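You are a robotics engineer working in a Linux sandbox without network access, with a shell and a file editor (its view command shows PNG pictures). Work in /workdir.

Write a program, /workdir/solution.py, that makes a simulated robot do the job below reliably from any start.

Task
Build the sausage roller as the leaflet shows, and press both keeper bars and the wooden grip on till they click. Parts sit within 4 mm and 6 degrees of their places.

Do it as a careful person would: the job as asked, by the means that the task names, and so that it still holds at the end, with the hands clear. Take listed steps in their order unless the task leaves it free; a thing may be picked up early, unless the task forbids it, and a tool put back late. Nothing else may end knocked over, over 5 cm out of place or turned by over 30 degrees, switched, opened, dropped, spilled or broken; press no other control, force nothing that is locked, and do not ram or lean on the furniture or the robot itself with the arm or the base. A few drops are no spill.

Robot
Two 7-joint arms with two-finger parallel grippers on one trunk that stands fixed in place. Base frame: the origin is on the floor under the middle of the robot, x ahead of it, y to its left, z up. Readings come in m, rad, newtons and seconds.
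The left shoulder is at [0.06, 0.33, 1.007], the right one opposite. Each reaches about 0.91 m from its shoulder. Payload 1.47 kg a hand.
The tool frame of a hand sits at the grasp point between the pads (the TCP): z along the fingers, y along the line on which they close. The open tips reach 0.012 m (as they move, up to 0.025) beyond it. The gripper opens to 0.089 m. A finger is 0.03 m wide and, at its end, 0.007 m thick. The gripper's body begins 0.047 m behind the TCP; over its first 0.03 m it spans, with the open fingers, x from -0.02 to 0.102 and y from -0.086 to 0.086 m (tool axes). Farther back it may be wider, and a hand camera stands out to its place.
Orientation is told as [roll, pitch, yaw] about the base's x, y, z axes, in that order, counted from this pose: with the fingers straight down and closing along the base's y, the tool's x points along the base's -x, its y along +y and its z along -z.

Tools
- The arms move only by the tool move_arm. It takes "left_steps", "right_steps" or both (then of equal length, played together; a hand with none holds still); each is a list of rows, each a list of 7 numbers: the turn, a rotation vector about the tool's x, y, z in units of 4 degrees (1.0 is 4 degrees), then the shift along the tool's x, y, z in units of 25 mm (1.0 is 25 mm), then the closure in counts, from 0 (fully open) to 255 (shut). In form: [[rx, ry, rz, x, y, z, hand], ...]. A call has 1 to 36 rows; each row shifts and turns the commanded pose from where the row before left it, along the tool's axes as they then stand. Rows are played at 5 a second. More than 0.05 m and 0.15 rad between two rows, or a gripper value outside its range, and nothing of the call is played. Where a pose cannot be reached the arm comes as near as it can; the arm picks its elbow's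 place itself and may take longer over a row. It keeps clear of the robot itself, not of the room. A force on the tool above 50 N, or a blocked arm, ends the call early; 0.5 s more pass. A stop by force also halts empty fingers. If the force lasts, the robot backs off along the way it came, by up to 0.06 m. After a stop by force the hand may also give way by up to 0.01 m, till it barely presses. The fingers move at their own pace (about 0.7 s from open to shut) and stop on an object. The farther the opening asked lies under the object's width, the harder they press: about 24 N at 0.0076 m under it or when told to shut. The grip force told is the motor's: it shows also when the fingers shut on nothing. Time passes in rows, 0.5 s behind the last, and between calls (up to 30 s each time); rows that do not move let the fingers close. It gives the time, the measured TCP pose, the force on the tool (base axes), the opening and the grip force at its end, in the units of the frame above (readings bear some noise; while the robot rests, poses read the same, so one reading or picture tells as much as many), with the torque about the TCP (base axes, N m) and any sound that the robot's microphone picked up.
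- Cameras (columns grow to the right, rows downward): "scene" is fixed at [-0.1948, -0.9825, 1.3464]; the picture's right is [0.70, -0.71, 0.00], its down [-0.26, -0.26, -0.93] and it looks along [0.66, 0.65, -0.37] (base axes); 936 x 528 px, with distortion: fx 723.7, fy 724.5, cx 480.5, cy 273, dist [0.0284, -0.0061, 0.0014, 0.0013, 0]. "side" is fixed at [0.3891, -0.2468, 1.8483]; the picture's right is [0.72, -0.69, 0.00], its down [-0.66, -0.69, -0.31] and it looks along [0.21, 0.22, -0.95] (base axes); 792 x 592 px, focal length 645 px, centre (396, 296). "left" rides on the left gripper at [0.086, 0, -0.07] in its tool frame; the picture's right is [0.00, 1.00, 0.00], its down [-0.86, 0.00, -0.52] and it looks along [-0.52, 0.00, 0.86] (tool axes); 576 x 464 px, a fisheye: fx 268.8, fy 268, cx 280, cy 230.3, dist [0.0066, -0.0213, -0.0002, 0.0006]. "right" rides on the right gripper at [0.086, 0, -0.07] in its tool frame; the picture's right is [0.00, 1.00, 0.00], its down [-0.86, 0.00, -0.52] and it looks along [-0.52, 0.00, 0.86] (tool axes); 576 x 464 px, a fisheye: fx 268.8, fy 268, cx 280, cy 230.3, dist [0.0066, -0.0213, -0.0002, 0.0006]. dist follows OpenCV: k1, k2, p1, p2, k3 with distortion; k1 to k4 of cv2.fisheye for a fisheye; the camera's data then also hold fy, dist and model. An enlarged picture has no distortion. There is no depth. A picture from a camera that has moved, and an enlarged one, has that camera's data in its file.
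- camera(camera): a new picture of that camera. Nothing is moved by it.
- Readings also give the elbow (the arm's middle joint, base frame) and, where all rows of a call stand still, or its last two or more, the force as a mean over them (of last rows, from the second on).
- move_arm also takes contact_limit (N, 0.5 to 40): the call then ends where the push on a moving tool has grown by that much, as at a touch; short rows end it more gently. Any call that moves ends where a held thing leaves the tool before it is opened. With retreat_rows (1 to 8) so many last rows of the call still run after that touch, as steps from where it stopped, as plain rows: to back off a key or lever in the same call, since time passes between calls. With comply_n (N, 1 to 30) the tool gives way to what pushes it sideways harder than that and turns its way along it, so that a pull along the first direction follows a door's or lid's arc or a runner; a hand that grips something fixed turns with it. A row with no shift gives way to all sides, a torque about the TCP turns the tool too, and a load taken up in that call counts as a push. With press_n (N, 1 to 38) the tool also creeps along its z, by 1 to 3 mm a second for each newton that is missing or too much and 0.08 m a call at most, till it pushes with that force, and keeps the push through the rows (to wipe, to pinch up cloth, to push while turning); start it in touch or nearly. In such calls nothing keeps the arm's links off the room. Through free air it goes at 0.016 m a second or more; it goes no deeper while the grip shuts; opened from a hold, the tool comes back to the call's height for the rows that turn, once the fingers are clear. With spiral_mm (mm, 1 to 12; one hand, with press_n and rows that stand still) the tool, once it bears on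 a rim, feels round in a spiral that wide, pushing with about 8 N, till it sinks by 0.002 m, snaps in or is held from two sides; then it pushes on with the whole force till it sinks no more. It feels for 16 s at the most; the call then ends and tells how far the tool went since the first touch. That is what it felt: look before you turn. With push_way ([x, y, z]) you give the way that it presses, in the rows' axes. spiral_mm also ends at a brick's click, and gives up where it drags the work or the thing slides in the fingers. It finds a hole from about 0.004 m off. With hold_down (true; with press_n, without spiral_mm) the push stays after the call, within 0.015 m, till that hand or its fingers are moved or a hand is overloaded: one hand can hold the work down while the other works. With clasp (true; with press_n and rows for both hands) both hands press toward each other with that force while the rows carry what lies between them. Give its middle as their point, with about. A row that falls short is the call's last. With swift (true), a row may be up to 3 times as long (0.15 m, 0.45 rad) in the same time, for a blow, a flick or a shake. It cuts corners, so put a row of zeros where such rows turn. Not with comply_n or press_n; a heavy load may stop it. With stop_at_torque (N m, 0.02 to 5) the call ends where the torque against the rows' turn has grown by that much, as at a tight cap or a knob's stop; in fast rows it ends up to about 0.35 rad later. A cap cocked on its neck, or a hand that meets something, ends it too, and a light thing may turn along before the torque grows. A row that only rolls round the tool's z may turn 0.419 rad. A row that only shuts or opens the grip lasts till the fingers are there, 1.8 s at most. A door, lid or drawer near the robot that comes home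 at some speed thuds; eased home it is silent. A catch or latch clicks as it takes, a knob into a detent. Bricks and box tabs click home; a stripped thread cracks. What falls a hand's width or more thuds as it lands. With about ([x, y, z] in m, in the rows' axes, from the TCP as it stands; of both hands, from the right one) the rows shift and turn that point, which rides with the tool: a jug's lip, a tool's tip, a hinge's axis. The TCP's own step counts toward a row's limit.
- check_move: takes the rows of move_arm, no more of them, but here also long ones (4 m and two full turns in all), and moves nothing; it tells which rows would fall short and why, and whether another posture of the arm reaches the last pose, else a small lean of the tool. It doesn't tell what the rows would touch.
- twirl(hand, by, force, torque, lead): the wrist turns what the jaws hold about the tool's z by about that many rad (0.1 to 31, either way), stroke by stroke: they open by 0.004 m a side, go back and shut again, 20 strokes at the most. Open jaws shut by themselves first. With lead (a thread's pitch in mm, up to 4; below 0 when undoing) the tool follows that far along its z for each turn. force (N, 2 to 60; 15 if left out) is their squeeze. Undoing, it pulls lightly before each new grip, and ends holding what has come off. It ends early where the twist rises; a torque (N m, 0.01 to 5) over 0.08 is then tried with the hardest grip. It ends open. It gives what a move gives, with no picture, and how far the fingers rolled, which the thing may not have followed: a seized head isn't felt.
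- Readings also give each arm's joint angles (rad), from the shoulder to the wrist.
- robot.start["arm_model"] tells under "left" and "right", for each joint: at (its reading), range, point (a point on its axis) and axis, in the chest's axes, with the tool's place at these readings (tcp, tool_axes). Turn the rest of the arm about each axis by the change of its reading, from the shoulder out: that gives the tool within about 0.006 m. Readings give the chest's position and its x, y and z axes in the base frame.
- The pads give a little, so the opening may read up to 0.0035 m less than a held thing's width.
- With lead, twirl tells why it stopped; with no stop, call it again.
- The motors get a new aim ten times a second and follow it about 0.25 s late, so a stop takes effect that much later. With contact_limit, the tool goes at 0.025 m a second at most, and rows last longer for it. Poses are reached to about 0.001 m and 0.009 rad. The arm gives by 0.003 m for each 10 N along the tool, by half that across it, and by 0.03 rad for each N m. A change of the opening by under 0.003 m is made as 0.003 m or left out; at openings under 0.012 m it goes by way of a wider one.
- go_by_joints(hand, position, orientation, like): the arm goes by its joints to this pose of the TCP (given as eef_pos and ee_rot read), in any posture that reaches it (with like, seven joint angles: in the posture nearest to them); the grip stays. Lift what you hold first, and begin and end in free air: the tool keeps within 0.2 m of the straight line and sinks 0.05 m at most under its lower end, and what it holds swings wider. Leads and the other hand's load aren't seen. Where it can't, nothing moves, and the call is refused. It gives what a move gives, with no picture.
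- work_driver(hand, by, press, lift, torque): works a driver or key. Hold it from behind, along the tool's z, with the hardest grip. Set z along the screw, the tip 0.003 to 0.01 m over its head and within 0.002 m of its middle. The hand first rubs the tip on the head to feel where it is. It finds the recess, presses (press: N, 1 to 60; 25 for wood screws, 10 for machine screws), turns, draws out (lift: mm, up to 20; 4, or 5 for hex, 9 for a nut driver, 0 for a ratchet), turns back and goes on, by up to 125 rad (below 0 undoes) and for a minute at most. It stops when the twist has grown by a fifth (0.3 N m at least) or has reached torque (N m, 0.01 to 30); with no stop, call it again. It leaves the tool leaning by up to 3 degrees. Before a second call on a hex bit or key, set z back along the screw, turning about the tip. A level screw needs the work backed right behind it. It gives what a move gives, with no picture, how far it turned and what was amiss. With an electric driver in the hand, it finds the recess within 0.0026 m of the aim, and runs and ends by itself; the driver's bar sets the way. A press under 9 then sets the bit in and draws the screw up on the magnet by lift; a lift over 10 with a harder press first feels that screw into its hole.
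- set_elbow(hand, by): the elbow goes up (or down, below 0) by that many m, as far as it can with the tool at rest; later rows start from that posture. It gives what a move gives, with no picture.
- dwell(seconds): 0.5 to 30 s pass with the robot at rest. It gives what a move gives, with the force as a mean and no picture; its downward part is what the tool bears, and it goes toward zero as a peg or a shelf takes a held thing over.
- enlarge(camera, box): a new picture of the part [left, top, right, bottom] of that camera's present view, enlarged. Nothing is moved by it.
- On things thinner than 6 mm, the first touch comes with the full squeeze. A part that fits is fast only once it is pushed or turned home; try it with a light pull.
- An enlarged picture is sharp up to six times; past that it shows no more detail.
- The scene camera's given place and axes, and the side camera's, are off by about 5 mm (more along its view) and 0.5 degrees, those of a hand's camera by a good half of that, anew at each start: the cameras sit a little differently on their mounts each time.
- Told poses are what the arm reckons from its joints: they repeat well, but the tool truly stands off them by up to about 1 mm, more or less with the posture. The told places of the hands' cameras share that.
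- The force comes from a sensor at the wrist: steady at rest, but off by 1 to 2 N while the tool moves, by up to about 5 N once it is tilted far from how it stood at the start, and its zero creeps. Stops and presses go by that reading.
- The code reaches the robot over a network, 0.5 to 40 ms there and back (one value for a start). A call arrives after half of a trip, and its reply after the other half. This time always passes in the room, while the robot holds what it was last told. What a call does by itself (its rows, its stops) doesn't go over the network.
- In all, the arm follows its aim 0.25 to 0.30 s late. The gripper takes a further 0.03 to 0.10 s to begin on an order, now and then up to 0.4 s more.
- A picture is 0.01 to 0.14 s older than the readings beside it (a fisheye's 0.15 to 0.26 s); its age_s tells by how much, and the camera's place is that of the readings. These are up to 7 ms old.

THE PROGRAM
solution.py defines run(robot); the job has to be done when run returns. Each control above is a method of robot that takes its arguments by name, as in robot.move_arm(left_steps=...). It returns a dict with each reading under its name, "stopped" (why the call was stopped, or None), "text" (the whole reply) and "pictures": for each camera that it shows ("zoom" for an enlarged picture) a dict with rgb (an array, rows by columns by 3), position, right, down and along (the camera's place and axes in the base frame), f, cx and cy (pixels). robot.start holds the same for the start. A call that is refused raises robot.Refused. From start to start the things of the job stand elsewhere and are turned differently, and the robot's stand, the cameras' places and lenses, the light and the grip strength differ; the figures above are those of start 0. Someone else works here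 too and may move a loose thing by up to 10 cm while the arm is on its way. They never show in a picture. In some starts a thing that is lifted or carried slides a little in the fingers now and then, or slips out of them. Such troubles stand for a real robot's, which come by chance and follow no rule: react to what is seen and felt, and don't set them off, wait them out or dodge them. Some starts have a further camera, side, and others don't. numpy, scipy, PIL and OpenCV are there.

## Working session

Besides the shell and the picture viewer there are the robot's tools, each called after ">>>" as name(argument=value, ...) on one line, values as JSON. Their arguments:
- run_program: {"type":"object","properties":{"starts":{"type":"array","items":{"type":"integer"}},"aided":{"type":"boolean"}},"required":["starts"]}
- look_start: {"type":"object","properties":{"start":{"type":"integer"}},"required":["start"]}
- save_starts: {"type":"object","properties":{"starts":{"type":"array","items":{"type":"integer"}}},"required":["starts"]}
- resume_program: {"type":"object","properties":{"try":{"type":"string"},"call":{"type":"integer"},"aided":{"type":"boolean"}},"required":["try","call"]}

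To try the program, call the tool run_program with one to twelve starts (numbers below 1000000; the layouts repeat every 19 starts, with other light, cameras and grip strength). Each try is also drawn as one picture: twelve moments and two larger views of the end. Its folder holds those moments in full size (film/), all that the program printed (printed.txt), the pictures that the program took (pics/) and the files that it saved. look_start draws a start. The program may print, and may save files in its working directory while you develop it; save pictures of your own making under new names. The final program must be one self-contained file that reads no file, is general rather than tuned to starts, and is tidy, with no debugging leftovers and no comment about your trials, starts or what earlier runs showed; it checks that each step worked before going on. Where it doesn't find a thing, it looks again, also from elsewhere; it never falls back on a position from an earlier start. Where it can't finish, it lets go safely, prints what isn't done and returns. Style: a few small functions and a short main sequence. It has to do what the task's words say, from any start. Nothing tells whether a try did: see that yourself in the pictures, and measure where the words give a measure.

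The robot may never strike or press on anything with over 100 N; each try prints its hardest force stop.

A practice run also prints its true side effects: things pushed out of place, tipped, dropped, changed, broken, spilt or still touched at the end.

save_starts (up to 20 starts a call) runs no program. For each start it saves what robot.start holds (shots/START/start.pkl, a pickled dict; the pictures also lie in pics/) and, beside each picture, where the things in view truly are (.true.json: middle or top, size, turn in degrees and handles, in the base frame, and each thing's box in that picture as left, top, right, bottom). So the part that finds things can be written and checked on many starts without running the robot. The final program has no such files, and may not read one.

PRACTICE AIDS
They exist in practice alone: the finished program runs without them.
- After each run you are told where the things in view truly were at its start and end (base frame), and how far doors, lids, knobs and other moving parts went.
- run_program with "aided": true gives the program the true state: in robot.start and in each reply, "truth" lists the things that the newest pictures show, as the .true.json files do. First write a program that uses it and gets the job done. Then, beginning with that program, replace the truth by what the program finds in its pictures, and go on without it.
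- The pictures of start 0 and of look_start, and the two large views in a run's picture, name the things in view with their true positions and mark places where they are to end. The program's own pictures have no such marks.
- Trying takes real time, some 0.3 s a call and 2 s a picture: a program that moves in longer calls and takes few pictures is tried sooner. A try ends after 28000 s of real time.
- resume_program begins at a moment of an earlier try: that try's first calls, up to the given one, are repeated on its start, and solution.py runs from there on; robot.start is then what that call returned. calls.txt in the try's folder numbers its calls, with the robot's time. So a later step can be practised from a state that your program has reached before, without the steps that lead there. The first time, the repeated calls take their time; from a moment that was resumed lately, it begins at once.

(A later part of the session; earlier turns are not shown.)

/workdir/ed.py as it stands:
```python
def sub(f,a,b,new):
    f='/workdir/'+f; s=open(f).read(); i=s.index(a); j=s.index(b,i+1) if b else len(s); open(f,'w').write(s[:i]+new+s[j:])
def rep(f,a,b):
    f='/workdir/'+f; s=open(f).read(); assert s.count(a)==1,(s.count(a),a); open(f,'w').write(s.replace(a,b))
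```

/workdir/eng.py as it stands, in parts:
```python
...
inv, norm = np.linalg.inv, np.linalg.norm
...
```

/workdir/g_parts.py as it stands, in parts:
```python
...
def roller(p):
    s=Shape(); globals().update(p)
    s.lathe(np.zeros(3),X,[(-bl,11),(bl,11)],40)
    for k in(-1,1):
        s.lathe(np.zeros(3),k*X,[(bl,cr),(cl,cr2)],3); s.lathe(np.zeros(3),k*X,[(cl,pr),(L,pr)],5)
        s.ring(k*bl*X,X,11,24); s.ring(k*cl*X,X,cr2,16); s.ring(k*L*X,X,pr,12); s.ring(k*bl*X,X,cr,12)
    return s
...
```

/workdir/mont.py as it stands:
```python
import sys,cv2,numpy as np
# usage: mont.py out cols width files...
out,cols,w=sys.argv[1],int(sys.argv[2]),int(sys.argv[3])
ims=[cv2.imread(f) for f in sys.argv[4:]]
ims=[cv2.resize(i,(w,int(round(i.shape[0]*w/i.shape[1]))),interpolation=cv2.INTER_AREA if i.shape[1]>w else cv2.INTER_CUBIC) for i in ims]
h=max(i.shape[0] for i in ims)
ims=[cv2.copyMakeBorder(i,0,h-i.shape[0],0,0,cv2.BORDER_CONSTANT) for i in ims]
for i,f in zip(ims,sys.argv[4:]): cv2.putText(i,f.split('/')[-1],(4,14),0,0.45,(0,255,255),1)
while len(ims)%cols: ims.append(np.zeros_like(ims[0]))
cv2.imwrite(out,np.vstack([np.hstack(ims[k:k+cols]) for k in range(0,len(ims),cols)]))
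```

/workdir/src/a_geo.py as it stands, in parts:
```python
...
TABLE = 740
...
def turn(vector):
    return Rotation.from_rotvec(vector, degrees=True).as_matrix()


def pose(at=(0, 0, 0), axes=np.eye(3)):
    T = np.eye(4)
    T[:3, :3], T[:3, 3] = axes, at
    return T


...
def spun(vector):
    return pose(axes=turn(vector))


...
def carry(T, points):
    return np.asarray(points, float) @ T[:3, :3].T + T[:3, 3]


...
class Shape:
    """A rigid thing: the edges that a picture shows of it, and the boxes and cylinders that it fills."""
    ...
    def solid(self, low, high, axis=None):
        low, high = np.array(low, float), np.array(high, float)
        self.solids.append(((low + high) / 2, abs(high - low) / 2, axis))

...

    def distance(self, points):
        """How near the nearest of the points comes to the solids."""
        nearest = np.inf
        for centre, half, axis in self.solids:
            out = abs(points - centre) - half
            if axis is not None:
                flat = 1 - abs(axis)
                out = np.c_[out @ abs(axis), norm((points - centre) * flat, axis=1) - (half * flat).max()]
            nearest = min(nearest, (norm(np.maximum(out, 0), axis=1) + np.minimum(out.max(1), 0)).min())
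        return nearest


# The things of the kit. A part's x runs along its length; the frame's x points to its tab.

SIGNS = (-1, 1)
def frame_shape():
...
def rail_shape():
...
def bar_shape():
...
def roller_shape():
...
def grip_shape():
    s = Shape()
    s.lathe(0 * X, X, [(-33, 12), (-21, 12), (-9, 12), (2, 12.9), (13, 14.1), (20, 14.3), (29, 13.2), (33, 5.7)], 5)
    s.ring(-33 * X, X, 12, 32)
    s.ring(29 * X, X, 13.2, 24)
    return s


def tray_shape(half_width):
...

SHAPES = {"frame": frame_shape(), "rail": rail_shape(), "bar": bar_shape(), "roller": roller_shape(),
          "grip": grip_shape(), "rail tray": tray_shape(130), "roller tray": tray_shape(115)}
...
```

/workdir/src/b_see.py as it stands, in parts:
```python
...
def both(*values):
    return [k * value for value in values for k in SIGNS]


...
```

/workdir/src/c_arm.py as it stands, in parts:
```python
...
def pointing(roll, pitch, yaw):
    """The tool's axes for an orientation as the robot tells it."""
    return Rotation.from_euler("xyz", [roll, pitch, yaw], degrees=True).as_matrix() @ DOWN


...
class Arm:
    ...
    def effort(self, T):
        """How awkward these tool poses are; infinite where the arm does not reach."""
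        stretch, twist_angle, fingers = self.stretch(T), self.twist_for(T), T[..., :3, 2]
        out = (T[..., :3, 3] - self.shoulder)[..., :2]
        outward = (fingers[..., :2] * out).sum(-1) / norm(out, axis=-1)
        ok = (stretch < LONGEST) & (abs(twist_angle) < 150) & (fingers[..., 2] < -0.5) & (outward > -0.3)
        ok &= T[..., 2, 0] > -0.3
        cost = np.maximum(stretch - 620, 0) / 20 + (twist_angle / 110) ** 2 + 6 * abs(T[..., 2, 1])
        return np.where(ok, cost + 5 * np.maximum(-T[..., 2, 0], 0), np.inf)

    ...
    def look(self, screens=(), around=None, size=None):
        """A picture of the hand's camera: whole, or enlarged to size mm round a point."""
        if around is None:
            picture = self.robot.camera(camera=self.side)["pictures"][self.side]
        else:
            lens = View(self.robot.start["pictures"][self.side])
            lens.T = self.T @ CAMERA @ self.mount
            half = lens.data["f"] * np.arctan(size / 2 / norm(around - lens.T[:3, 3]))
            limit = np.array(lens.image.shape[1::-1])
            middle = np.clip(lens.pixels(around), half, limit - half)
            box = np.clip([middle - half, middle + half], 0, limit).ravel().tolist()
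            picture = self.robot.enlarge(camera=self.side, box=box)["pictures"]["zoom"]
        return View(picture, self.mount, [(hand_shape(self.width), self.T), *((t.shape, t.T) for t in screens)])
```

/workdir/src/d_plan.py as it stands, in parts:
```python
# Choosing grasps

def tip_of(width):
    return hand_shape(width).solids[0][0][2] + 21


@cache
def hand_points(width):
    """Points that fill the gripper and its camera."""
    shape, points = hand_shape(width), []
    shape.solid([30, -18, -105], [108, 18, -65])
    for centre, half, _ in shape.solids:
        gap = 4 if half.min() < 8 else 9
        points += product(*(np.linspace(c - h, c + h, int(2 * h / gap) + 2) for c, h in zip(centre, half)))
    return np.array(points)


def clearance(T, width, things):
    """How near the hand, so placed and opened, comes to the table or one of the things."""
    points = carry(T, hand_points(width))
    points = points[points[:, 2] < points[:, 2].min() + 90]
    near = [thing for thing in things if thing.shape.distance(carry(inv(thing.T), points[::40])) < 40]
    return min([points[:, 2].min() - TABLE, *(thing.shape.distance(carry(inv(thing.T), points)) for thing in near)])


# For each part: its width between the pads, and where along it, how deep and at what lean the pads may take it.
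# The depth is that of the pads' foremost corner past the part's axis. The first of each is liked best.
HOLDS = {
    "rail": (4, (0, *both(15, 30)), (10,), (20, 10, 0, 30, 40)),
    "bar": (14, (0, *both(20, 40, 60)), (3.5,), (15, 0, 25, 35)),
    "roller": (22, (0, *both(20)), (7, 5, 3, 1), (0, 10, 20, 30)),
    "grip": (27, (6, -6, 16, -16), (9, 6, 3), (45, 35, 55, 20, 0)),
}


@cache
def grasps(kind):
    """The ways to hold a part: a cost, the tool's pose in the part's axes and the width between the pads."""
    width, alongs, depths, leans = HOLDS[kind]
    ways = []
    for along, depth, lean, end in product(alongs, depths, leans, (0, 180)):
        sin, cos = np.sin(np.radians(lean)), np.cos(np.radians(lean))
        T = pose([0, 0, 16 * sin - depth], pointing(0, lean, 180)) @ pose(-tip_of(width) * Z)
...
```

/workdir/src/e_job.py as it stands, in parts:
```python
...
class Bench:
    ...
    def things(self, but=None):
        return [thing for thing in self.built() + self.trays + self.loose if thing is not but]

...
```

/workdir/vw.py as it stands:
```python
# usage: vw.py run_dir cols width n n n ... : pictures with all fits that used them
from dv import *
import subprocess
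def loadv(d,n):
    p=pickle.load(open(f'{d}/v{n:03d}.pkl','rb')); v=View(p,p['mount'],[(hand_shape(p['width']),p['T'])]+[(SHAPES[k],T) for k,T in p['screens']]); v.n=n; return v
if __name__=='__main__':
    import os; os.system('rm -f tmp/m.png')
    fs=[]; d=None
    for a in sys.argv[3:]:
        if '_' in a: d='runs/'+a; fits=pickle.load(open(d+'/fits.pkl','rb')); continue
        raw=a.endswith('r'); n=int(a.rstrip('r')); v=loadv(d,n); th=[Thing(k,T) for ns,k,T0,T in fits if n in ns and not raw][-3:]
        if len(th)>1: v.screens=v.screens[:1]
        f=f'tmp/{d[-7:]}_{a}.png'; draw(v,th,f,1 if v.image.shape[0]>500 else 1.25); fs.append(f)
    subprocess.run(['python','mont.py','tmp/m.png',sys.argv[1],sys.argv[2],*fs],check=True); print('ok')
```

>>> run_program(starts=[16,3,2,7], aided=true)

```text
start 16: the program ran to its end; ended at 172 s after 95 calls; force stops 0; side effects: none; picture: runs/011_start16/film.png
truly, at the start (base frame, m): sausage roller frame middle [0.663, -0.089, 0.767], turned -76.0 degrees; notched side rail middle [0.67, 0.326, 0.764], turned -4.0 degrees; notched side rail middle [0.667, 0.281, 0.764], turned -4.0 degrees; steel roller middle [0.561, -0.432, 0.755], turned -87.0 degrees; steel roller middle [0.613, -0.429, 0.755], turned -87.0 degrees; steel roller middle [0.664, -0.427, 0.755], turned -87.0 degrees; steel roller middle [0.716, -0.424, 0.755], turned -87.0 degrees; steel roller middle [0.768, -0.421, 0.755], turned -87.0 degrees; black keeper bar middle [0.664, 0.236, 0.751], turned -94.0 degrees; black keeper bar middle [0.661, 0.192, 0.751], turned -94.0 degrees; wooden roller grip middle [0.622, 0.151, 0.757], turned 83.0 degrees; roller tray middle [0.665, -0.427, 0.747], turned -87.0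 degrees; roller rail tray middle [0.664, 0.233, 0.751], turned -94.0 degrees
truly, at the end (base frame, m): sausage roller frame middle [0.664, -0.089, 0.767], turned -76.0 degrees; notched side rail middle [0.638, 0.015, 0.765], turned 14.0 degrees; notched side rail middle [0.677, -0.143, 0.765], turned 14.0 degrees; steel roller middle [0.736, -0.044, 0.776], turned 104.0 degrees; steel roller middle [0.611, -0.399, 0.756], turned -89.0 degrees; steel roller middle [0.665, -0.427, 0.755], turned -87.0 degrees; steel roller middle [0.717, -0.424, 0.755], turned -87.0 degrees; steel roller middle [0.768, -0.421, 0.755], turned -87.0 degrees; black keeper bar middle [0.664, 0.237, 0.751], turned -94.0 degrees; black keeper bar middle [0.661, 0.192, 0.751], turned -94.0 degrees; wooden roller grip middle [0.622, 0.152, 0.757], turned 83.0 degrees; roller tray middle [0.665, -0.427, 0.747], turned -87.0 degrees; roller rail tray middle [0.664, 0.234, 0.751], turned -94.0 degrees; sausage roller leaflet middle [0.93, -0.1, 0.873], turned -90.0 degrees
EXC Trouble('the right arm did not arrive (stopped in row 7 (right hand): the held thing left the tool; the commanded pose is now the measured one)')
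calls 95 cpu 23

start 3: the program ran to its end; ended at 316 s after 214 calls; force stops 0; side effects: none; picture: runs/011_start3/film.png
truly, at the start (base frame, m): sausage roller frame middle [0.66, -0.001, 0.767], turned 4.0 degrees; notched side rail middle [0.663, 0.425, 0.764], turned 4.0 degrees; notched side rail middle [0.666, 0.38, 0.764], turned 4.0 degrees; steel roller middle [0.558, -0.327, 0.755], turned -94.0 degrees; steel roller middle [0.61, -0.331, 0.755], turned -94.0 degrees; steel roller middle [0.662, -0.335, 0.755], turned -94.0 degrees; steel roller middle [0.714, -0.339, 0.755], turned -94.0 degrees; steel roller middle [0.765, -0.342, 0.755], turned -94.0 degrees; black keeper bar middle [0.669, 0.335, 0.751], turned -86.0 degrees; black keeper bar middle [0.672, 0.29, 0.751], turned -86.0 degrees; wooden roller grip middle [0.577, 0.229, 0.758], turned 27.0 degrees
truly, at the end (base frame, m): sausage roller frame middle [0.66, -0.001, 0.767], turned 4.0 degrees; notched side rail middle [0.716, 0.003, 0.765], turned -86.0 degrees; notched side rail middle [0.553, -0.009, 0.765], turned -86.0 degrees; steel roller middle [0.628, 0.077, 0.776], turned -176.0 degrees; steel roller middle [0.632, 0.037, 0.776], turned -176.0 degrees; steel roller middle [0.634, -0.003, 0.776], turned -176.0 degrees; steel roller middle [0.638, -0.043, 0.776], turned -176.0 degrees; steel roller middle [0.641, -0.082, 0.776], turned -176.0 degrees; black keeper bar middle [0.716, 0.003, 0.792], turned -176.0 degrees; black keeper bar middle [0.672, 0.289, 0.751], turned -86.0 degrees; wooden roller grip middle [0.575, 0.232, 0.757], turned 105.0 degrees; sausage roller leaflet middle [0.927, -0.058, 0.873], turned -92.0 degrees; roller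 tray middle [0.665, -0.334, 0.747], turned -95.0 degrees; roller rail tray middle [0.67, 0.331, 0.751], turned -86.0 degrees
EXC Trouble('the left arm did not arrive (None)')
calls 214 cpu 30

start 2: the program ran to its end; ended at 99 s after 47 calls; force stops 0; side effects: none; picture: runs/011_start2/film.png
truly, at the start (base frame, m): sausage roller frame middle [0.679, 0.036, 0.767], turned -93.0 degrees; notched side rail middle [0.668, 0.42, 0.764], turned 0.0 degrees; notched side rail middle [0.668, 0.375, 0.764], turned 0.0 degrees; steel roller middle [0.563, -0.275, 0.755], turned -95.0 degrees; steel roller middle [0.615, -0.28, 0.755], turned -95.0 degrees; steel roller middle [0.666, -0.285, 0.755], turned -95.0 degrees; steel roller middle [0.718, -0.29, 0.755], turned -95.0 degrees; steel roller middle [0.77, -0.295, 0.755], turned -95.0 degrees; black keeper bar middle [0.668, 0.33, 0.751], turned -90.0 degrees; black keeper bar middle [0.668, 0.285, 0.751], turned -90.0 degrees; wooden roller grip middle [0.571, 0.234, 0.757], turned 11.0 degrees; roller rail tray middle [0.668, 0.327, 0.751], turned -90.0 degrees
truly, at the end (base frame, m): sausage roller frame middle [0.679, 0.036, 0.767], turned -93.0 degrees; notched side rail middle [0.668, 0.42, 0.764], turned 0.0 degrees; notched side rail middle [0.676, -0.02, 0.765], turned -3.0 degrees; steel roller middle [0.563, -0.275, 0.755], turned -95.0 degrees; steel roller middle [0.615, -0.28, 0.755], turned -95.0 degrees; steel roller middle [0.666, -0.285, 0.755], turned -95.0 degrees; steel roller middle [0.718, -0.29, 0.755], turned -95.0 degrees; steel roller middle [0.77, -0.295, 0.755], turned -95.0 degrees; black keeper bar middle [0.668, 0.33, 0.751], turned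 -90.0 degrees; black keeper bar middle [0.668, 0.285, 0.751], turned -90.0 degrees; wooden roller grip middle [0.572, 0.234, 0.757], turned 13.0 degrees; roller tray middle [0.667, -0.285, 0.747], turned -95.0 degrees; sausage roller leaflet middle [0.93, 0.0, 0.873], turned -90.0 degrees; roller rail tray middle [0.668, 0.327, 0.751], turned -90.0 degrees
EXC Trouble('there is no way to bring a rail to its seat')
calls 47 cpu 39

start 7: the program ran to its end; ended at 241 s after 150 calls; force stops 0; side effects: none; picture: runs/011_start7/film.png
truly, at the start (base frame, m): sausage roller frame middle [0.636, 0.041, 0.767], turned 3.0 degrees; notched side rail middle [0.663, 0.443, 0.764], turned 4.0 degrees; notched side rail middle [0.666, 0.398, 0.764], turned 4.0 degrees; steel roller middle [0.569, -0.264, 0.755], turned -88.0 degrees; steel roller middle [0.621, -0.262, 0.755], turned -88.0 degrees; steel roller middle [0.673, -0.261, 0.755], turned -88.0 degrees; steel roller middle [0.725, -0.259, 0.755], turned -88.0 degrees; steel roller middle [0.777, -0.258, 0.755], turned -88.0 degrees; black keeper bar middle [0.669, 0.353, 0.751], turned -86.0 degrees; black keeper bar middle [0.672, 0.308, 0.751], turned -86.0 degrees; wooden roller grip middle [0.714, 0.26, 0.758], turned -126.0 degrees; roller rail tray middle [0.669, 0.35, 0.751], turned -86.0 degrees; roller tray middle [0.674, -0.261, 0.747], turned -88.0 degrees
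truly, at the end (base frame, m): sausage roller frame middle [0.636, 0.041, 0.767], turned 3.0 degrees; notched side rail middle [0.693, 0.043, 0.765], turned -87.0 degrees; notched side rail middle [0.529, 0.037, 0.765], turned -87.0 degrees; steel roller middle [0.608, 0.12, 0.776], turned -178.0 degrees; steel roller middle [0.609, 0.08, 0.776], turned -178.0 degrees; steel roller middle [0.612, 0.04, 0.776], turned -178.0 degrees; steel roller middle [0.613, 0.0, 0.776], turned -178.0 degrees; steel roller middle [0.779, -0.258, 0.755], turned -89.0 degrees; black keeper bar middle [0.669, 0.354, 0.751], turned -86.0 degrees; black keeper bar middle [0.672, 0.309, 0.751], turned -86.0 degrees; wooden roller grip middle [0.715, 0.26, 0.758], turned -79.0 degrees; roller tray middle [0.675, -0.261, 0.747], turned -89.0 degrees; roller rail tray middle [0.669, 0.351, 0.751], turned -86.0 degrees; sausage roller leaflet middle [0.93, 0.05, 0.873], turned -90.0 degrees
EXC Trouble('a roller is not where it was seen')
calls 150 cpu 29
```

```bash
cd /workdir && tail -n 22 runs/011_start16/log.txt | cut -c1-260 | head -16; echo; awk '/INSTALL bar/{f=1} f' runs/011_start3/log.txt | cut -c1-260 | head -80; echo; tail -n 20 runs/011_start7/log.txt | cut -c1-250 | head -8; grep detect runs/011_start2/log.txt | cut -c1-250
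```

```text
Traceback (most recent call last):
  File "solution.py", line 1027, in run
    try: _run(_Robot(robot))
         ~~~~^^^^^^^^^^^^^^^
  File "solution.py", line 955, in run
    install(bench, kind)
    ~~~~~~~^^^^^^^^^^^^^
  File "solution.py", line 1020, in g
    return f(*a, **k)
  File "solution.py", line 926, in install
    carry_to(arm, raised(plan.give, ENTRY[kind] + 14))
    ~~~~~~~~^^^^^^^^^^^^^^^^^^^^^^^^^^^^^^^^^^^^^^^^^^
  File "solution.py", line 837, in carry_to
    arm.travel(target, 110, rest=3)
    ~~~~~~~~~~^^^^^^^^^^^^^^^^^^^^^
  File "solution.py", line 553, in travel

INSTALL bar #170
PICK bar(669.7,334.3,750.9|0.0,-0.0,-176.3) #170
  #171 t265 l n9 (651.7,333.4,818.1|0.1,15.1,-176.4) w24.0 F[ 0.  -0.3  0.1]    
    refit [172, 173] bar (669.8,333.5,750.9|0.0,-0.0,-176.2) moved [ 0.04  0.8  -0.01 -0.    0.    0.03] 0.81
  #174 t266 l n4 (655.3,333.2,803.8|0.1,15.1,-176.4) w24.0 F[0.  0.  0.1]    
  #175 t269 l n9 (663.2,333.1,774.9|0.1,15.0,-175.9) w24.0 F[-0.1  0.   0.1] conta6   
  #176 t270 l n2 (663.2,333.1,775.0|0.1,15.1,-175.9) w13.9 F[0.6 0.2 0.5]    
  #177 t271 l n4 (662.8,333.0,799.3|0.1,15.0,-175.9) w13.9 F[ 0.  -0.1 -1.2]    
  #178 t276 l n19 (714.5,8.7,839.3|-0.2,15.6,94.2) w13.9 F[ 0.4  0.1 -1.5]    
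ALIGN bar #178
    fit [179, 180] bar (715.0,0.7,814.3|-0.3,0.6,94.0) moved [-1.25  0.16 -0.95 -0.    0.05  0.02] 0.83
    fit [179, 180] frame (634.0,-4.1,740.6|-0.6,-0.2,4.2) moved [ 0.24  0.81 -0.37  0.08 -0.05 -0.05] 0.67
miss 2.1250257000271526 [-1.92  0.6   7.42 -0.1  -0.04 -0.2 ]
  #181 t277 l n3 (714.1,11.0,831.8|-0.2,15.6,94.2) w13.9 F[ 0.2 -0.1 -1.4]    
  #182 t278 l n3 (715.0,10.7,831.4|-0.2,15.6,94.2) w13.9 F[ 0.2 -0.2 -1.4]    
    fit [183, 184] bar (715.2,3.2,805.9|-0.3,1.2,94.1) moved [ 0.57  0.24 -0.51 -0.01  0.65  0.1 ] 0.81
    fit [183, 184] frame (634.1,-3.6,740.4|-0.5,-0.2,4.1) moved [ 0.14  0.44 -0.18  0.04  0.02 -0.04] 0.70
miss 0.6387793429393315 [ 0.36  0.39 -0.75 -0.13  0.66 -0.06]
  #185 t280 l n3 (715.5,9.5,832.0|0.1,14.9,94.2) w13.9 F[ 0.3  0.1 -1.3]    
  #186 t281 l n3 (715.5,9.7,832.2|0.0,14.9,94.2) w13.9 F[ 0.4  0.1 -1.4]    
  #187 t283 l n7 (715.4,9.7,817.6|0.1,14.9,94.2) w13.9 F[ 0.4 -0.2 -1.1] conta6   
short -0.12085500292891993
  #188 t284 l n3 (715.5,9.9,817.4|0.1,15.0,94.2) w13.9 F[-0.1 -2.1 -0.5]    
  #189 t285 l n3 (715.6,9.8,817.3|0.0,15.0,94.2) w13.9 F[-0.3 -0.8  2. ]    
  #190 t286 l n3 (715.7,9.8,817.3|0.0,15.1,94.2) w13.9 F[-0.8 -1.4  3.4]    
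  #191 t287 l n3 (715.8,9.7,817.3|0.0,15.1,94.2) w13.9 F[-1.3 -0.2  4.7]    
  #192 t288 l n3 (715.7,9.8,817.2|-0.1,15.2,94.2) w13.9 F[-0.2 -1.7  5.1]    
  #193 t290 l n3 (715.9,9.8,817.2|0.0,15.2,94.3) w13.9 F[-2.7 -0.5  7.1]    
  #194 t291 l n3 (715.8,9.8,817.2|-0.1,15.3,94.2) w13.9 F[-1.6 -1.3  7.6]    
  #195 t292 l n3 (715.8,9.8,817.2|-0.1,15.3,94.2) w13.9 F[-2.2 -0.9  8.7]    
  #196 t293 l n3 (715.8,9.8,817.1|-0.1,15.3,94.2) w13.9 F[-3.  -0.4  9.9]    
  #197 t294 l n3 (715.8,9.7,817.1|-0.1,15.3,94.2) w13.9 F[-3.8 -0.2 11.1]    
  #198 t295 l n3 (715.8,9.7,817.1|-0.2,15.3,94.2) w13.9 F[-4.3  0.1 12.5]    
  #199 t296 l n3 (715.8,9.7,817.1|-0.2,15.3,94.2) w13.9 F[-5.1  0.7 13.7]    
  #200 t298 l n3 (715.8,9.9,816.9|-0.2,15.3,94.2) w13.9 F[-5.8  0.9 15. ]    
  #201 t299 l n3 (715.8,9.8,816.8|-0.2,15.4,94.2) w13.9 F[-6.4  1.2 16.1]    
  #202 t300 l n3 (715.5,9.6,815.9|-0.1,15.4,94.2) w13.9 F[-8.1  1.8 16.6]   {'heard': 'snap'} heard: snap
  #203 t301 l n3 (715.5,9.6,815.9|-0.2,15.4,94.2) w13.9 F[-8.   2.  17.5]    
  #204 t302 l n3 (715.5,9.6,815.8|-0.2,15.5,94.2) w13.9 F[-9.   2.5 18.9]    
  #205 t303 l n3 (715.5,9.6,815.8|-0.2,15.5,94.2) w13.9 F[-9.9  3.  20.1]    
  #206 t304 l n3 (715.5,9.6,815.6|-0.2,15.6,94.2) w13.9 F[-10.6   3.3  21.2]    
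  #207 t306 l n3 (715.3,9.3,813.9|-0.2,15.7,94.2) w13.9 F[-10.1   2.9  20.2]    
  #208 t307 l n3 (715.3,9.3,813.8|-0.2,15.7,94.2) w13.9 F[-10.9   2.6  21.2]    
  #209 t308 l n3 (715.4,8.9,812.4|-0.2,15.7,94.2) w13.9 F[-11.    2.5  21.4]    
  #210 t309 l n3 (715.6,8.9,811.7|-0.2,15.7,94.2) w13.9 F[-11.1   2.6  21.6]    
  #211 t310 l n3 (715.6,8.9,811.7|-0.2,15.7,94.2) w13.9 F[-11.8   3.1  22.6]    
  #212 t311 l n3 (715.7,8.9,811.6|-0.2,15.7,94.2) w13.9 F[-12.6   3.4  23.8]    
LET_GO 22 #212
  #213 t314 l n2 (715.6,8.9,811.6|0.0,15.7,94.2) w21.1 F[ 0.4 -0.1  0. ]    
  #214 t316 l n8 (714.3,22.7,835.3|-0.0,15.0,94.7) w21.6 F[ 0.4 -0.2 -0.3]    
TROUBLE the left arm did not arrive (None)
Traceback (most recent call last):
  File "solution.py", line 1027, in run
    try: _run(_Robot(robot))
         ~~~~^^^^^^^^^^^^^^^
  File "solution.py", line 955, in run
    install(bench, kind)
    ~~~~~~~^^^^^^^^^^^^^
  File "solution.py", line 1020, in g
    return f(*a, **k)
  File "solution.py", line 942, in install
    let_go(arm, plan.release)
    ~~~~~~^^^^^^^^^^^^^^^^^^^
  File "solution.py", line 1020, in g
    return f(*a, **k)
  File "solution.py", line 883, in let_go
    arm.go(arm.aim @ pose(-45 * Z), step=10, rest=3)
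    ~~~~~~^^^^^^^^^^^^^^^^^^^^^^^^^^^^^^^^^^^^^^^^^^
  File "solution.py", line 540, in go
    raise Trouble(f"the {self.side} arm did not arrive ({stopped})")
<run_path>.Trouble: the left arm did not arrive (None)


  #148 t241 r n19 (775.2,-257.2,818.0|0.3,-0.2,-92.2) w37.7 F[-0.3  0.2 -0.1]    
    refit [149, 150] roller (776.1,-258.7,754.9|-0.0,0.0,87.9) moved [-1.64 -1.85 -0.03 -0.    0.02  0.35] 0.44
TROUBLE a roller is not where it was seen
Traceback (most recent call last):
  File "solution.py", line 1027, in run
    try: _run(_Robot(robot))
         ~~~~^^^^^^^^^^^^^^^
  File "solution.py", line 955, in run
    detect 6 frame(680,61,741|-93)0.58
```

```bash
cd /workdir && grep -h "fit.*roller" runs/011_*/log.txt | awk '{print $1,$NF}' | tr '\n' ';'; grep -B3 -A3 "left the tool" runs/011_start16/log.txt | head -8 | cut -c1-250; python vw.py 2 560 011_start7 149 150 011_start3 183 184
```

```text
refit 0.65;fit 0.71;fit 0.70;fit 0.57;refit 0.62;refit 0.71;fit 0.73;fit 0.74;fit 0.71;refit 0.67;fit 0.79;fit 0.78;fit 0.72;refit 0.64;fit 0.79;fit 0.79;fit 0.70;refit 0.65;fit 0.77;fit 0.79;fit 0.71;refit 0.62;fit 0.80;fit 0.78;fit 0.78;refit 0.74;fit 0.71;fit 0.73;fit 0.68;refit 0.66;fit 0.71;fit 0.68;fit 0.68;fit 0.72;refit 0.65;fit 0.69;fit 0.68;fit 0.74;refit 0.61;fit 0.74;fit 0.73;fit 0.76;refit 0.44;  #92 t168 r n9 (613.5,-428.5,772.1|0.1,0.0,92.5) w37.5 F[-0.1 -0.2  0. ] conta6   
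  #93 t169 r n2 (613.3,-428.5,772.2|0.1,0.0,92.6) w21.6 F[-0.8 -0.3  0.5]    
  #94 t170 r n4 (613.1,-428.4,797.0|0.1,0.0,92.5) w21.6 F[ 0.  -0.2 -1.1]    
  #95 t172 r n33 (627.8,-362.3,849.9|1.7,0.0,126.6) w12.9 F[ 0.3 -0.3  0.1]  stopped in row 7 (right hand): the held thing left the tool; the commanded pose is now the measured one  
TROUBLE the right arm did not arrive (stopped in row 7 (right hand): the held thing left the tool; the commanded pose is now the measured one)
Traceback (most recent call last):
  File "solution.py", line 1027, in run
    try: _run(_Robot(robot))
ok
```

View /workdir/tmp/m.png

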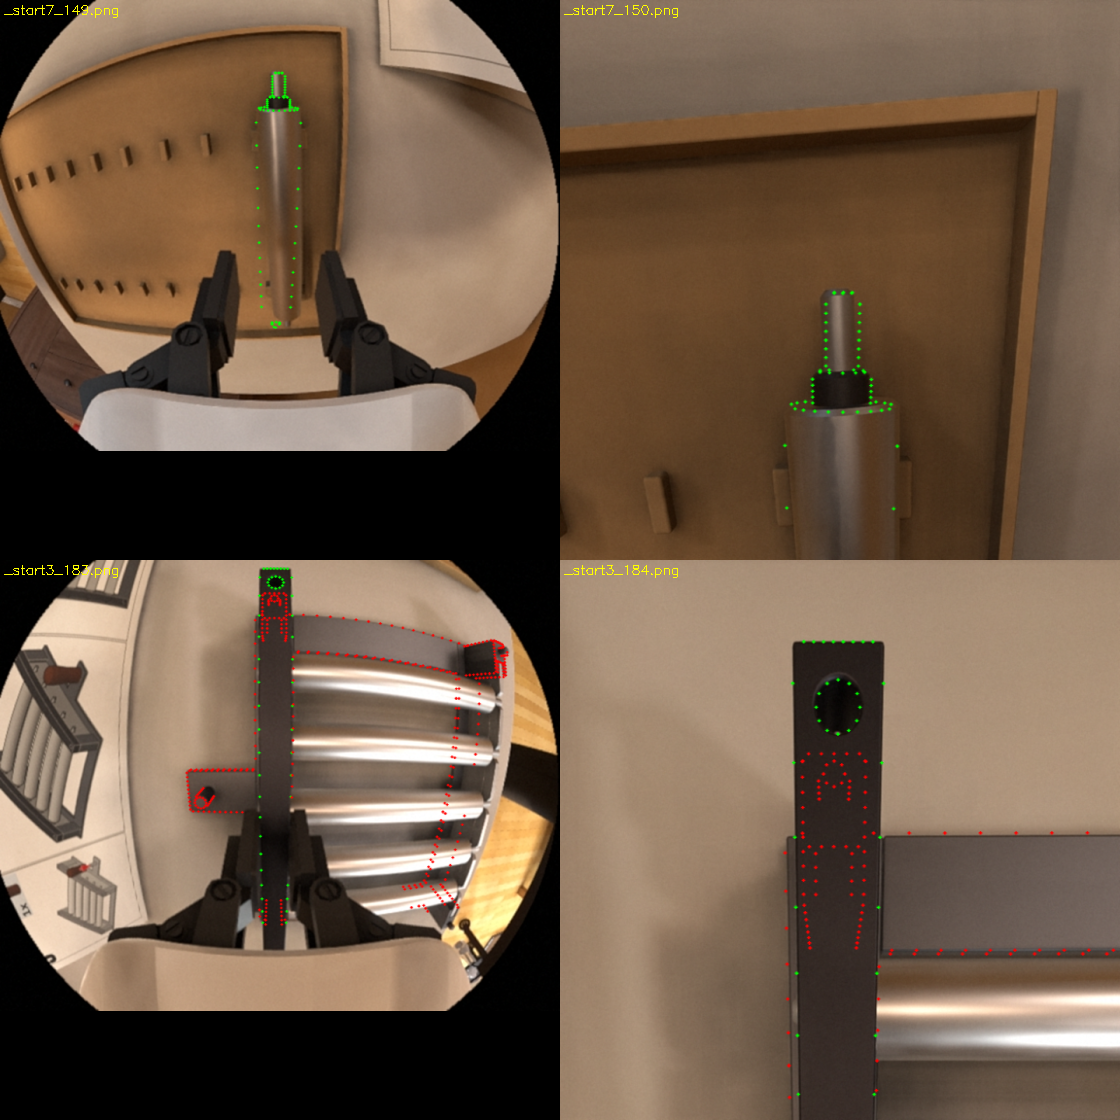

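```bash
cd /workdir
cat > p.py <<'EOF'
from ed import *
sub('src/a_geo.py','    def distance(self','# The things of the kit','''    def distance(self, points):
        """How near the nearest of the points comes to the solids, up to 10 mm."""
        nearest = 10
        for centre, half, axis in self.solids:
            near = points[(abs(points - centre) < half + nearest).all(1)] - centre
            out = abs(near) - half
            if axis is not None:
                flat = 1 - abs(axis)
                out = np.c_[out @ abs(axis), norm(near * flat, axis=1) - (half * flat).max()]
            nearest = (norm(np.maximum(out, 0), axis=1) + np.minimum(out.max(1), 0)).min(initial=nearest)
        return nearest


''')
sub('src/a_geo.py','SHAPES = {',None,'''def tip_of(width):
    """How far the finger tips reach past the TCP at this opening."""
    return 24.5 - 12.5 * (max(width - 30, 0) / 59) ** 1.5


def hand_shape(width, camera=True):
    """The gripper at this opening, in the tool's axes."""
    s, tip = Shape(), tip_of(width)
    for k in SIGNS:
        for half, thick, back, front in ((16, 7, 42, 0), (9, 13, 60, 10), (18, 36, 75, 40)):
            s.solid([-half, k * width / 2, tip - back], [half, k * (width / 2 + thick), tip - front])
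    s.solid([-30, -50, -150], [30, 50, -44])
    s.solid([-60, -25, -125], [-30, 25, -80])
    if camera:
        s.solid([30, -18, -105], [108, 18, -65])
    return s


SHAPES = {"frame": frame_shape(), "rail": rail_shape(), "bar": bar_shape(), "roller": roller_shape(),
          "grip": grip_shape(), "rail tray": tray_shape(130), "roller tray": tray_shape(115)}
HALF_LENGTH = {"frame": 146, "rail": 109.5, "bar": 126, "roller": 91, "grip": 33}
UPRIGHT = turn(-90 * Y)
SEATS = [
    *(("rail", pose([82 * k, 0, 24], turn(90 * Z))) for k in SIGNS),
    *(("roller", pose([0, y, 35])) for y in range(-80, 81, 40)),
    *(("bar", pose([82 * k, 0, 51], turn(90 * Z))) for k in SIGNS),
    ("grip", pose([130, 0, 37], UPRIGHT)),
]


def ends(kind):
    return np.outer(SIGNS, X) * HALF_LENGTH[kind]


class Thing:
    """A thing at a pose, with how well pictures bore that out and how far it may be off."""

    def __init__(self, kind, T, score=1.0, doubt=None, shape=None):
        self.kind, self.T, self.score, self.doubt, self.shape = kind, T, score, doubt, shape or SHAPES[kind]

    def distance(self, points):
        return self.shape.distance(carry(inv(self.T), points))


''')
open('src/d_plan.py','w').write('''# Choosing grasps

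@cache
def hand_points(width):
    """Points that fill the gripper and its camera."""
    points = []
    for centre, half, _ in hand_shape(width).solids:
        gap = 4 if half.min() < 8 else 9
        points += product(*(np.linspace(c - h, c + h, int(2 * h / gap) + 2) for c, h in zip(centre, half)))
    return np.array(points)


def clearance(T, width, things):
    """How near the hand, so placed and opened, comes to the table or one of the things."""
    points = carry(T, hand_points(width))
    low = points[points[:, 2] < TABLE + 110]
    near = (thing for thing in things if norm((thing.T - T)[:3, 3]) < 330)
    return min([points[:, 2].min() - TABLE, *(thing.distance(points if thing.kind == "hand" else low) for thing in near)])


# The holds on each thing: a cost, the side from which the hand comes, the width between the pads, and where
# along the thing, how deep and at what lean the pads may take it; the first of each is liked best.
# The depth is that of the pads' foremost corner past the thing's middle.
HOLDS = {
    "rail": [(0, pose(), 4, (0, *both(15, 30, 45)), (10,), (20, 10, 0, 30, 40)),
             *((0, spun(90 * k * X), 40, both(60, 45, 75, 25), (0.8,), (0, 10, 20)) for k in SIGNS)],
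    "bar": [(0, pose(), 14, (0, *both(20, 40, 60)), (3.5,), (15, 0, 25, 35)),
            (0, spun(90 * X), 14, both(60, 45, 75, 25), (3.5,), (15, 0, 25))],
    "roller": [(0, pose(), 22, (0, *both(20, 40)), (7, 5, 3), (0, 10, 20, 30)),
               (20, pose(), 22, (0,), (1, -1), (0, 10))],
    "grip": [(0, pose(), 24, (-17,), (9, 6, 3), (0, 15, 30)),
             (0, spun(90 * Y), 28.5, (0,), (-9,), (0, 10, 20, 30)),
             (5, spun(90 * Z), 66, (0, *both(6)), (7,), (0, 15))],
    "frame": [(0, pose([130, 0, 16], turn(yaw * Z)), 9.8, (0,), (8,), (0, 15, 30)) for yaw in (0, 45, 90, 135)],
}


@cache
def grasps(kind):
    """The ways to hold a thing: a cost, the tool's pose in the thing's axes and the width between the pads."""
    ways = []
    for base, side, width, alongs, depths, leans in HOLDS[kind]:
        for along, depth, lean, end in product(alongs, depths, leans, (0, 180)):
            T = pose([0, 0, 16 * np.sin(np.radians(lean)) - depth], pointing(0, lean, 180)) @ pose(-tip_of(width) * Z)
            cost = abs(abs(along) - abs(alongs[0])) / 15 + (depths[0] - depth) ** 2 / 5 + abs(lean - leans[0]) / 15
            ways.append((base + cost, side @ pose(along * X) @ spun(end * Z) @ T, width))
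    return sorted(ways, key=lambda way: way[0])


@cache
def likenesses(kind):
    """The turns of a thing that make no difference."""
    rolls = range(0, 360, {"roller": 5, "grip": 5, "bar": 180}.get(kind, 360))
    yaws = [0] if kind in ("grip", "frame") else [0, 180]
    return np.array([spun(yaw * Z) @ spun(roll * X) for yaw, roll in product(yaws, rolls)])


def stance(poses, efforts, width, things, gaps, limit):
    """The cheapest of these tool poses at a part that has room: its cost, the pose and the opening."""
    best = limit, None, None
    for index in np.argsort(efforts)[:12]:
        T = poses[index]
        if efforts[index] >= best[0]:
            break
        if (shut := clearance(T, width, things)) > 1:
            for gap in gaps:
                room = min(gap, shut, clearance(T, width + 2 * gap, things))
                cost = efforts[index] + max(4 - room, 0) ** 2 / 2
                if room > 1 and cost < best[0] and clearance(T @ pose(-15 * Z), width + 2 * gap, things) > 1:
                    best = cost, T, width + 2 * gap
                if room == min(gap, shut):
                    break
    return best


Transfer = namedtuple("Transfer", "cost arm goal take opening give release width")


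def plan_transfer(arms, part, goal, things, hands=(), limit=20):
    """The cheapest way to bring a part to a goal in one grasp, if there is one."""
    best = None
    for (cost, grasp, width), arm in product(grasps(part.kind), arms):
        takes, gives = (T @ likenesses(part.kind) @ grasp for T in (part.T, goal))
        taking, giving = arm.effort(takes), arm.effort(gives)
        take = stance(takes, taking, width, [*things, *hands], (8, 5, 3), limit - cost - giving.min())
        if take[1] is not None:
            give = stance(gives, giving, width, things, (4, 2.5), limit - cost - take[0])
            if give[1] is not None:
                best = Transfer(cost + take[0] + give[0], arm, goal, *take[1:], *give[1:], width)
                limit = best.cost - 0.3
    return best


def plan_route(arms, part, goal, things):
    """The first transfer on a part's way: straight to the goal, or to where the other hand takes it over."""
    if direct := plan_transfer(arms, part, goal, things):
        return direct
    for x, y in product((640, 600, 560), np.clip(part.T[1, 3], -200, 200) * np.array([1, 0.5, 0])):
        for giver, taker in (arms, arms[::-1]):
            meeting = pose([x, y, TABLE + 110], turn(-45 * taker.outward * X))
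            meeting = Thing(part.kind, meeting @ pose(axes=UPRIGHT) if part.kind == "grip" else meeting)
            if first := plan_transfer([giver], part, meeting.T, things, limit=30):
                hand = Thing("hand", first.give, shape=hand_shape(first.width))
                if plan_transfer([taker], meeting, goal, things, [hand]):
                    return first
    return None


''')
rep('src/c_arm.py','''        ok &= T[..., 2, 0] > -0.3
''','')
rep('src/c_arm.py','(hand_shape(self.width), self.T)','(hand_shape(self.width, camera=False), self.T)')
rep('dv.py',"hand_shape(p['width'])","hand_shape(p['width'],False)")
rep('vw.py',"hand_shape(p['width'])","hand_shape(p['width'],False)")
rep('vw.py',"for k,T in p['screens']]","for k,T in p['screens'] if k!='hand']")
EOF
python p.py; cat t6.py
```

```text
from dv import *
for s in map(int,sys.argv[1:]):
    arms=[Arm(Fake(s),k) for k in('left','right')]; th=as_things(truth(s)); F=[t for t in th if t.kind=='frame'][0]
    out=[]; t0=time.time()
    seats=sorted(SEATS,key=lambda k:(['rail','roller','bar','grip'].index(k[0]),-norm((F.T@k[1])[:2,3]-arms[k[0]=='roller'].shoulder[:2])))
    for kind,seat in seats:
        part=min([t for t in th if t.kind==kind and t.score==1],key=lambda t:t.T[0,3]+(t.T[1,3] if kind!='roller' else 0))
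        th.remove(part)
        p=plan_transfer(arms,part,F.T@seat,th)
        th.append(Thing(kind,F.T@seat,.5))
        if p is None: out.append(kind+':NONE'); continue
        c,arm,a,b,w=p; G=inv(part.T)@a[0]
        out.append('%s:%s%.0f[%d %s>%s]'%(kind[:2],arm.side[0],c,round(carry(G,24*Z)[0]),'%d,%d,%d'%tuple(angles_of(a[0]).round()),'%d,%d'%tuple(angles_of(b[0]).round()[::2])))
    print(s,'%.0fs'%(time.time()-t0),' '.join(out))
```

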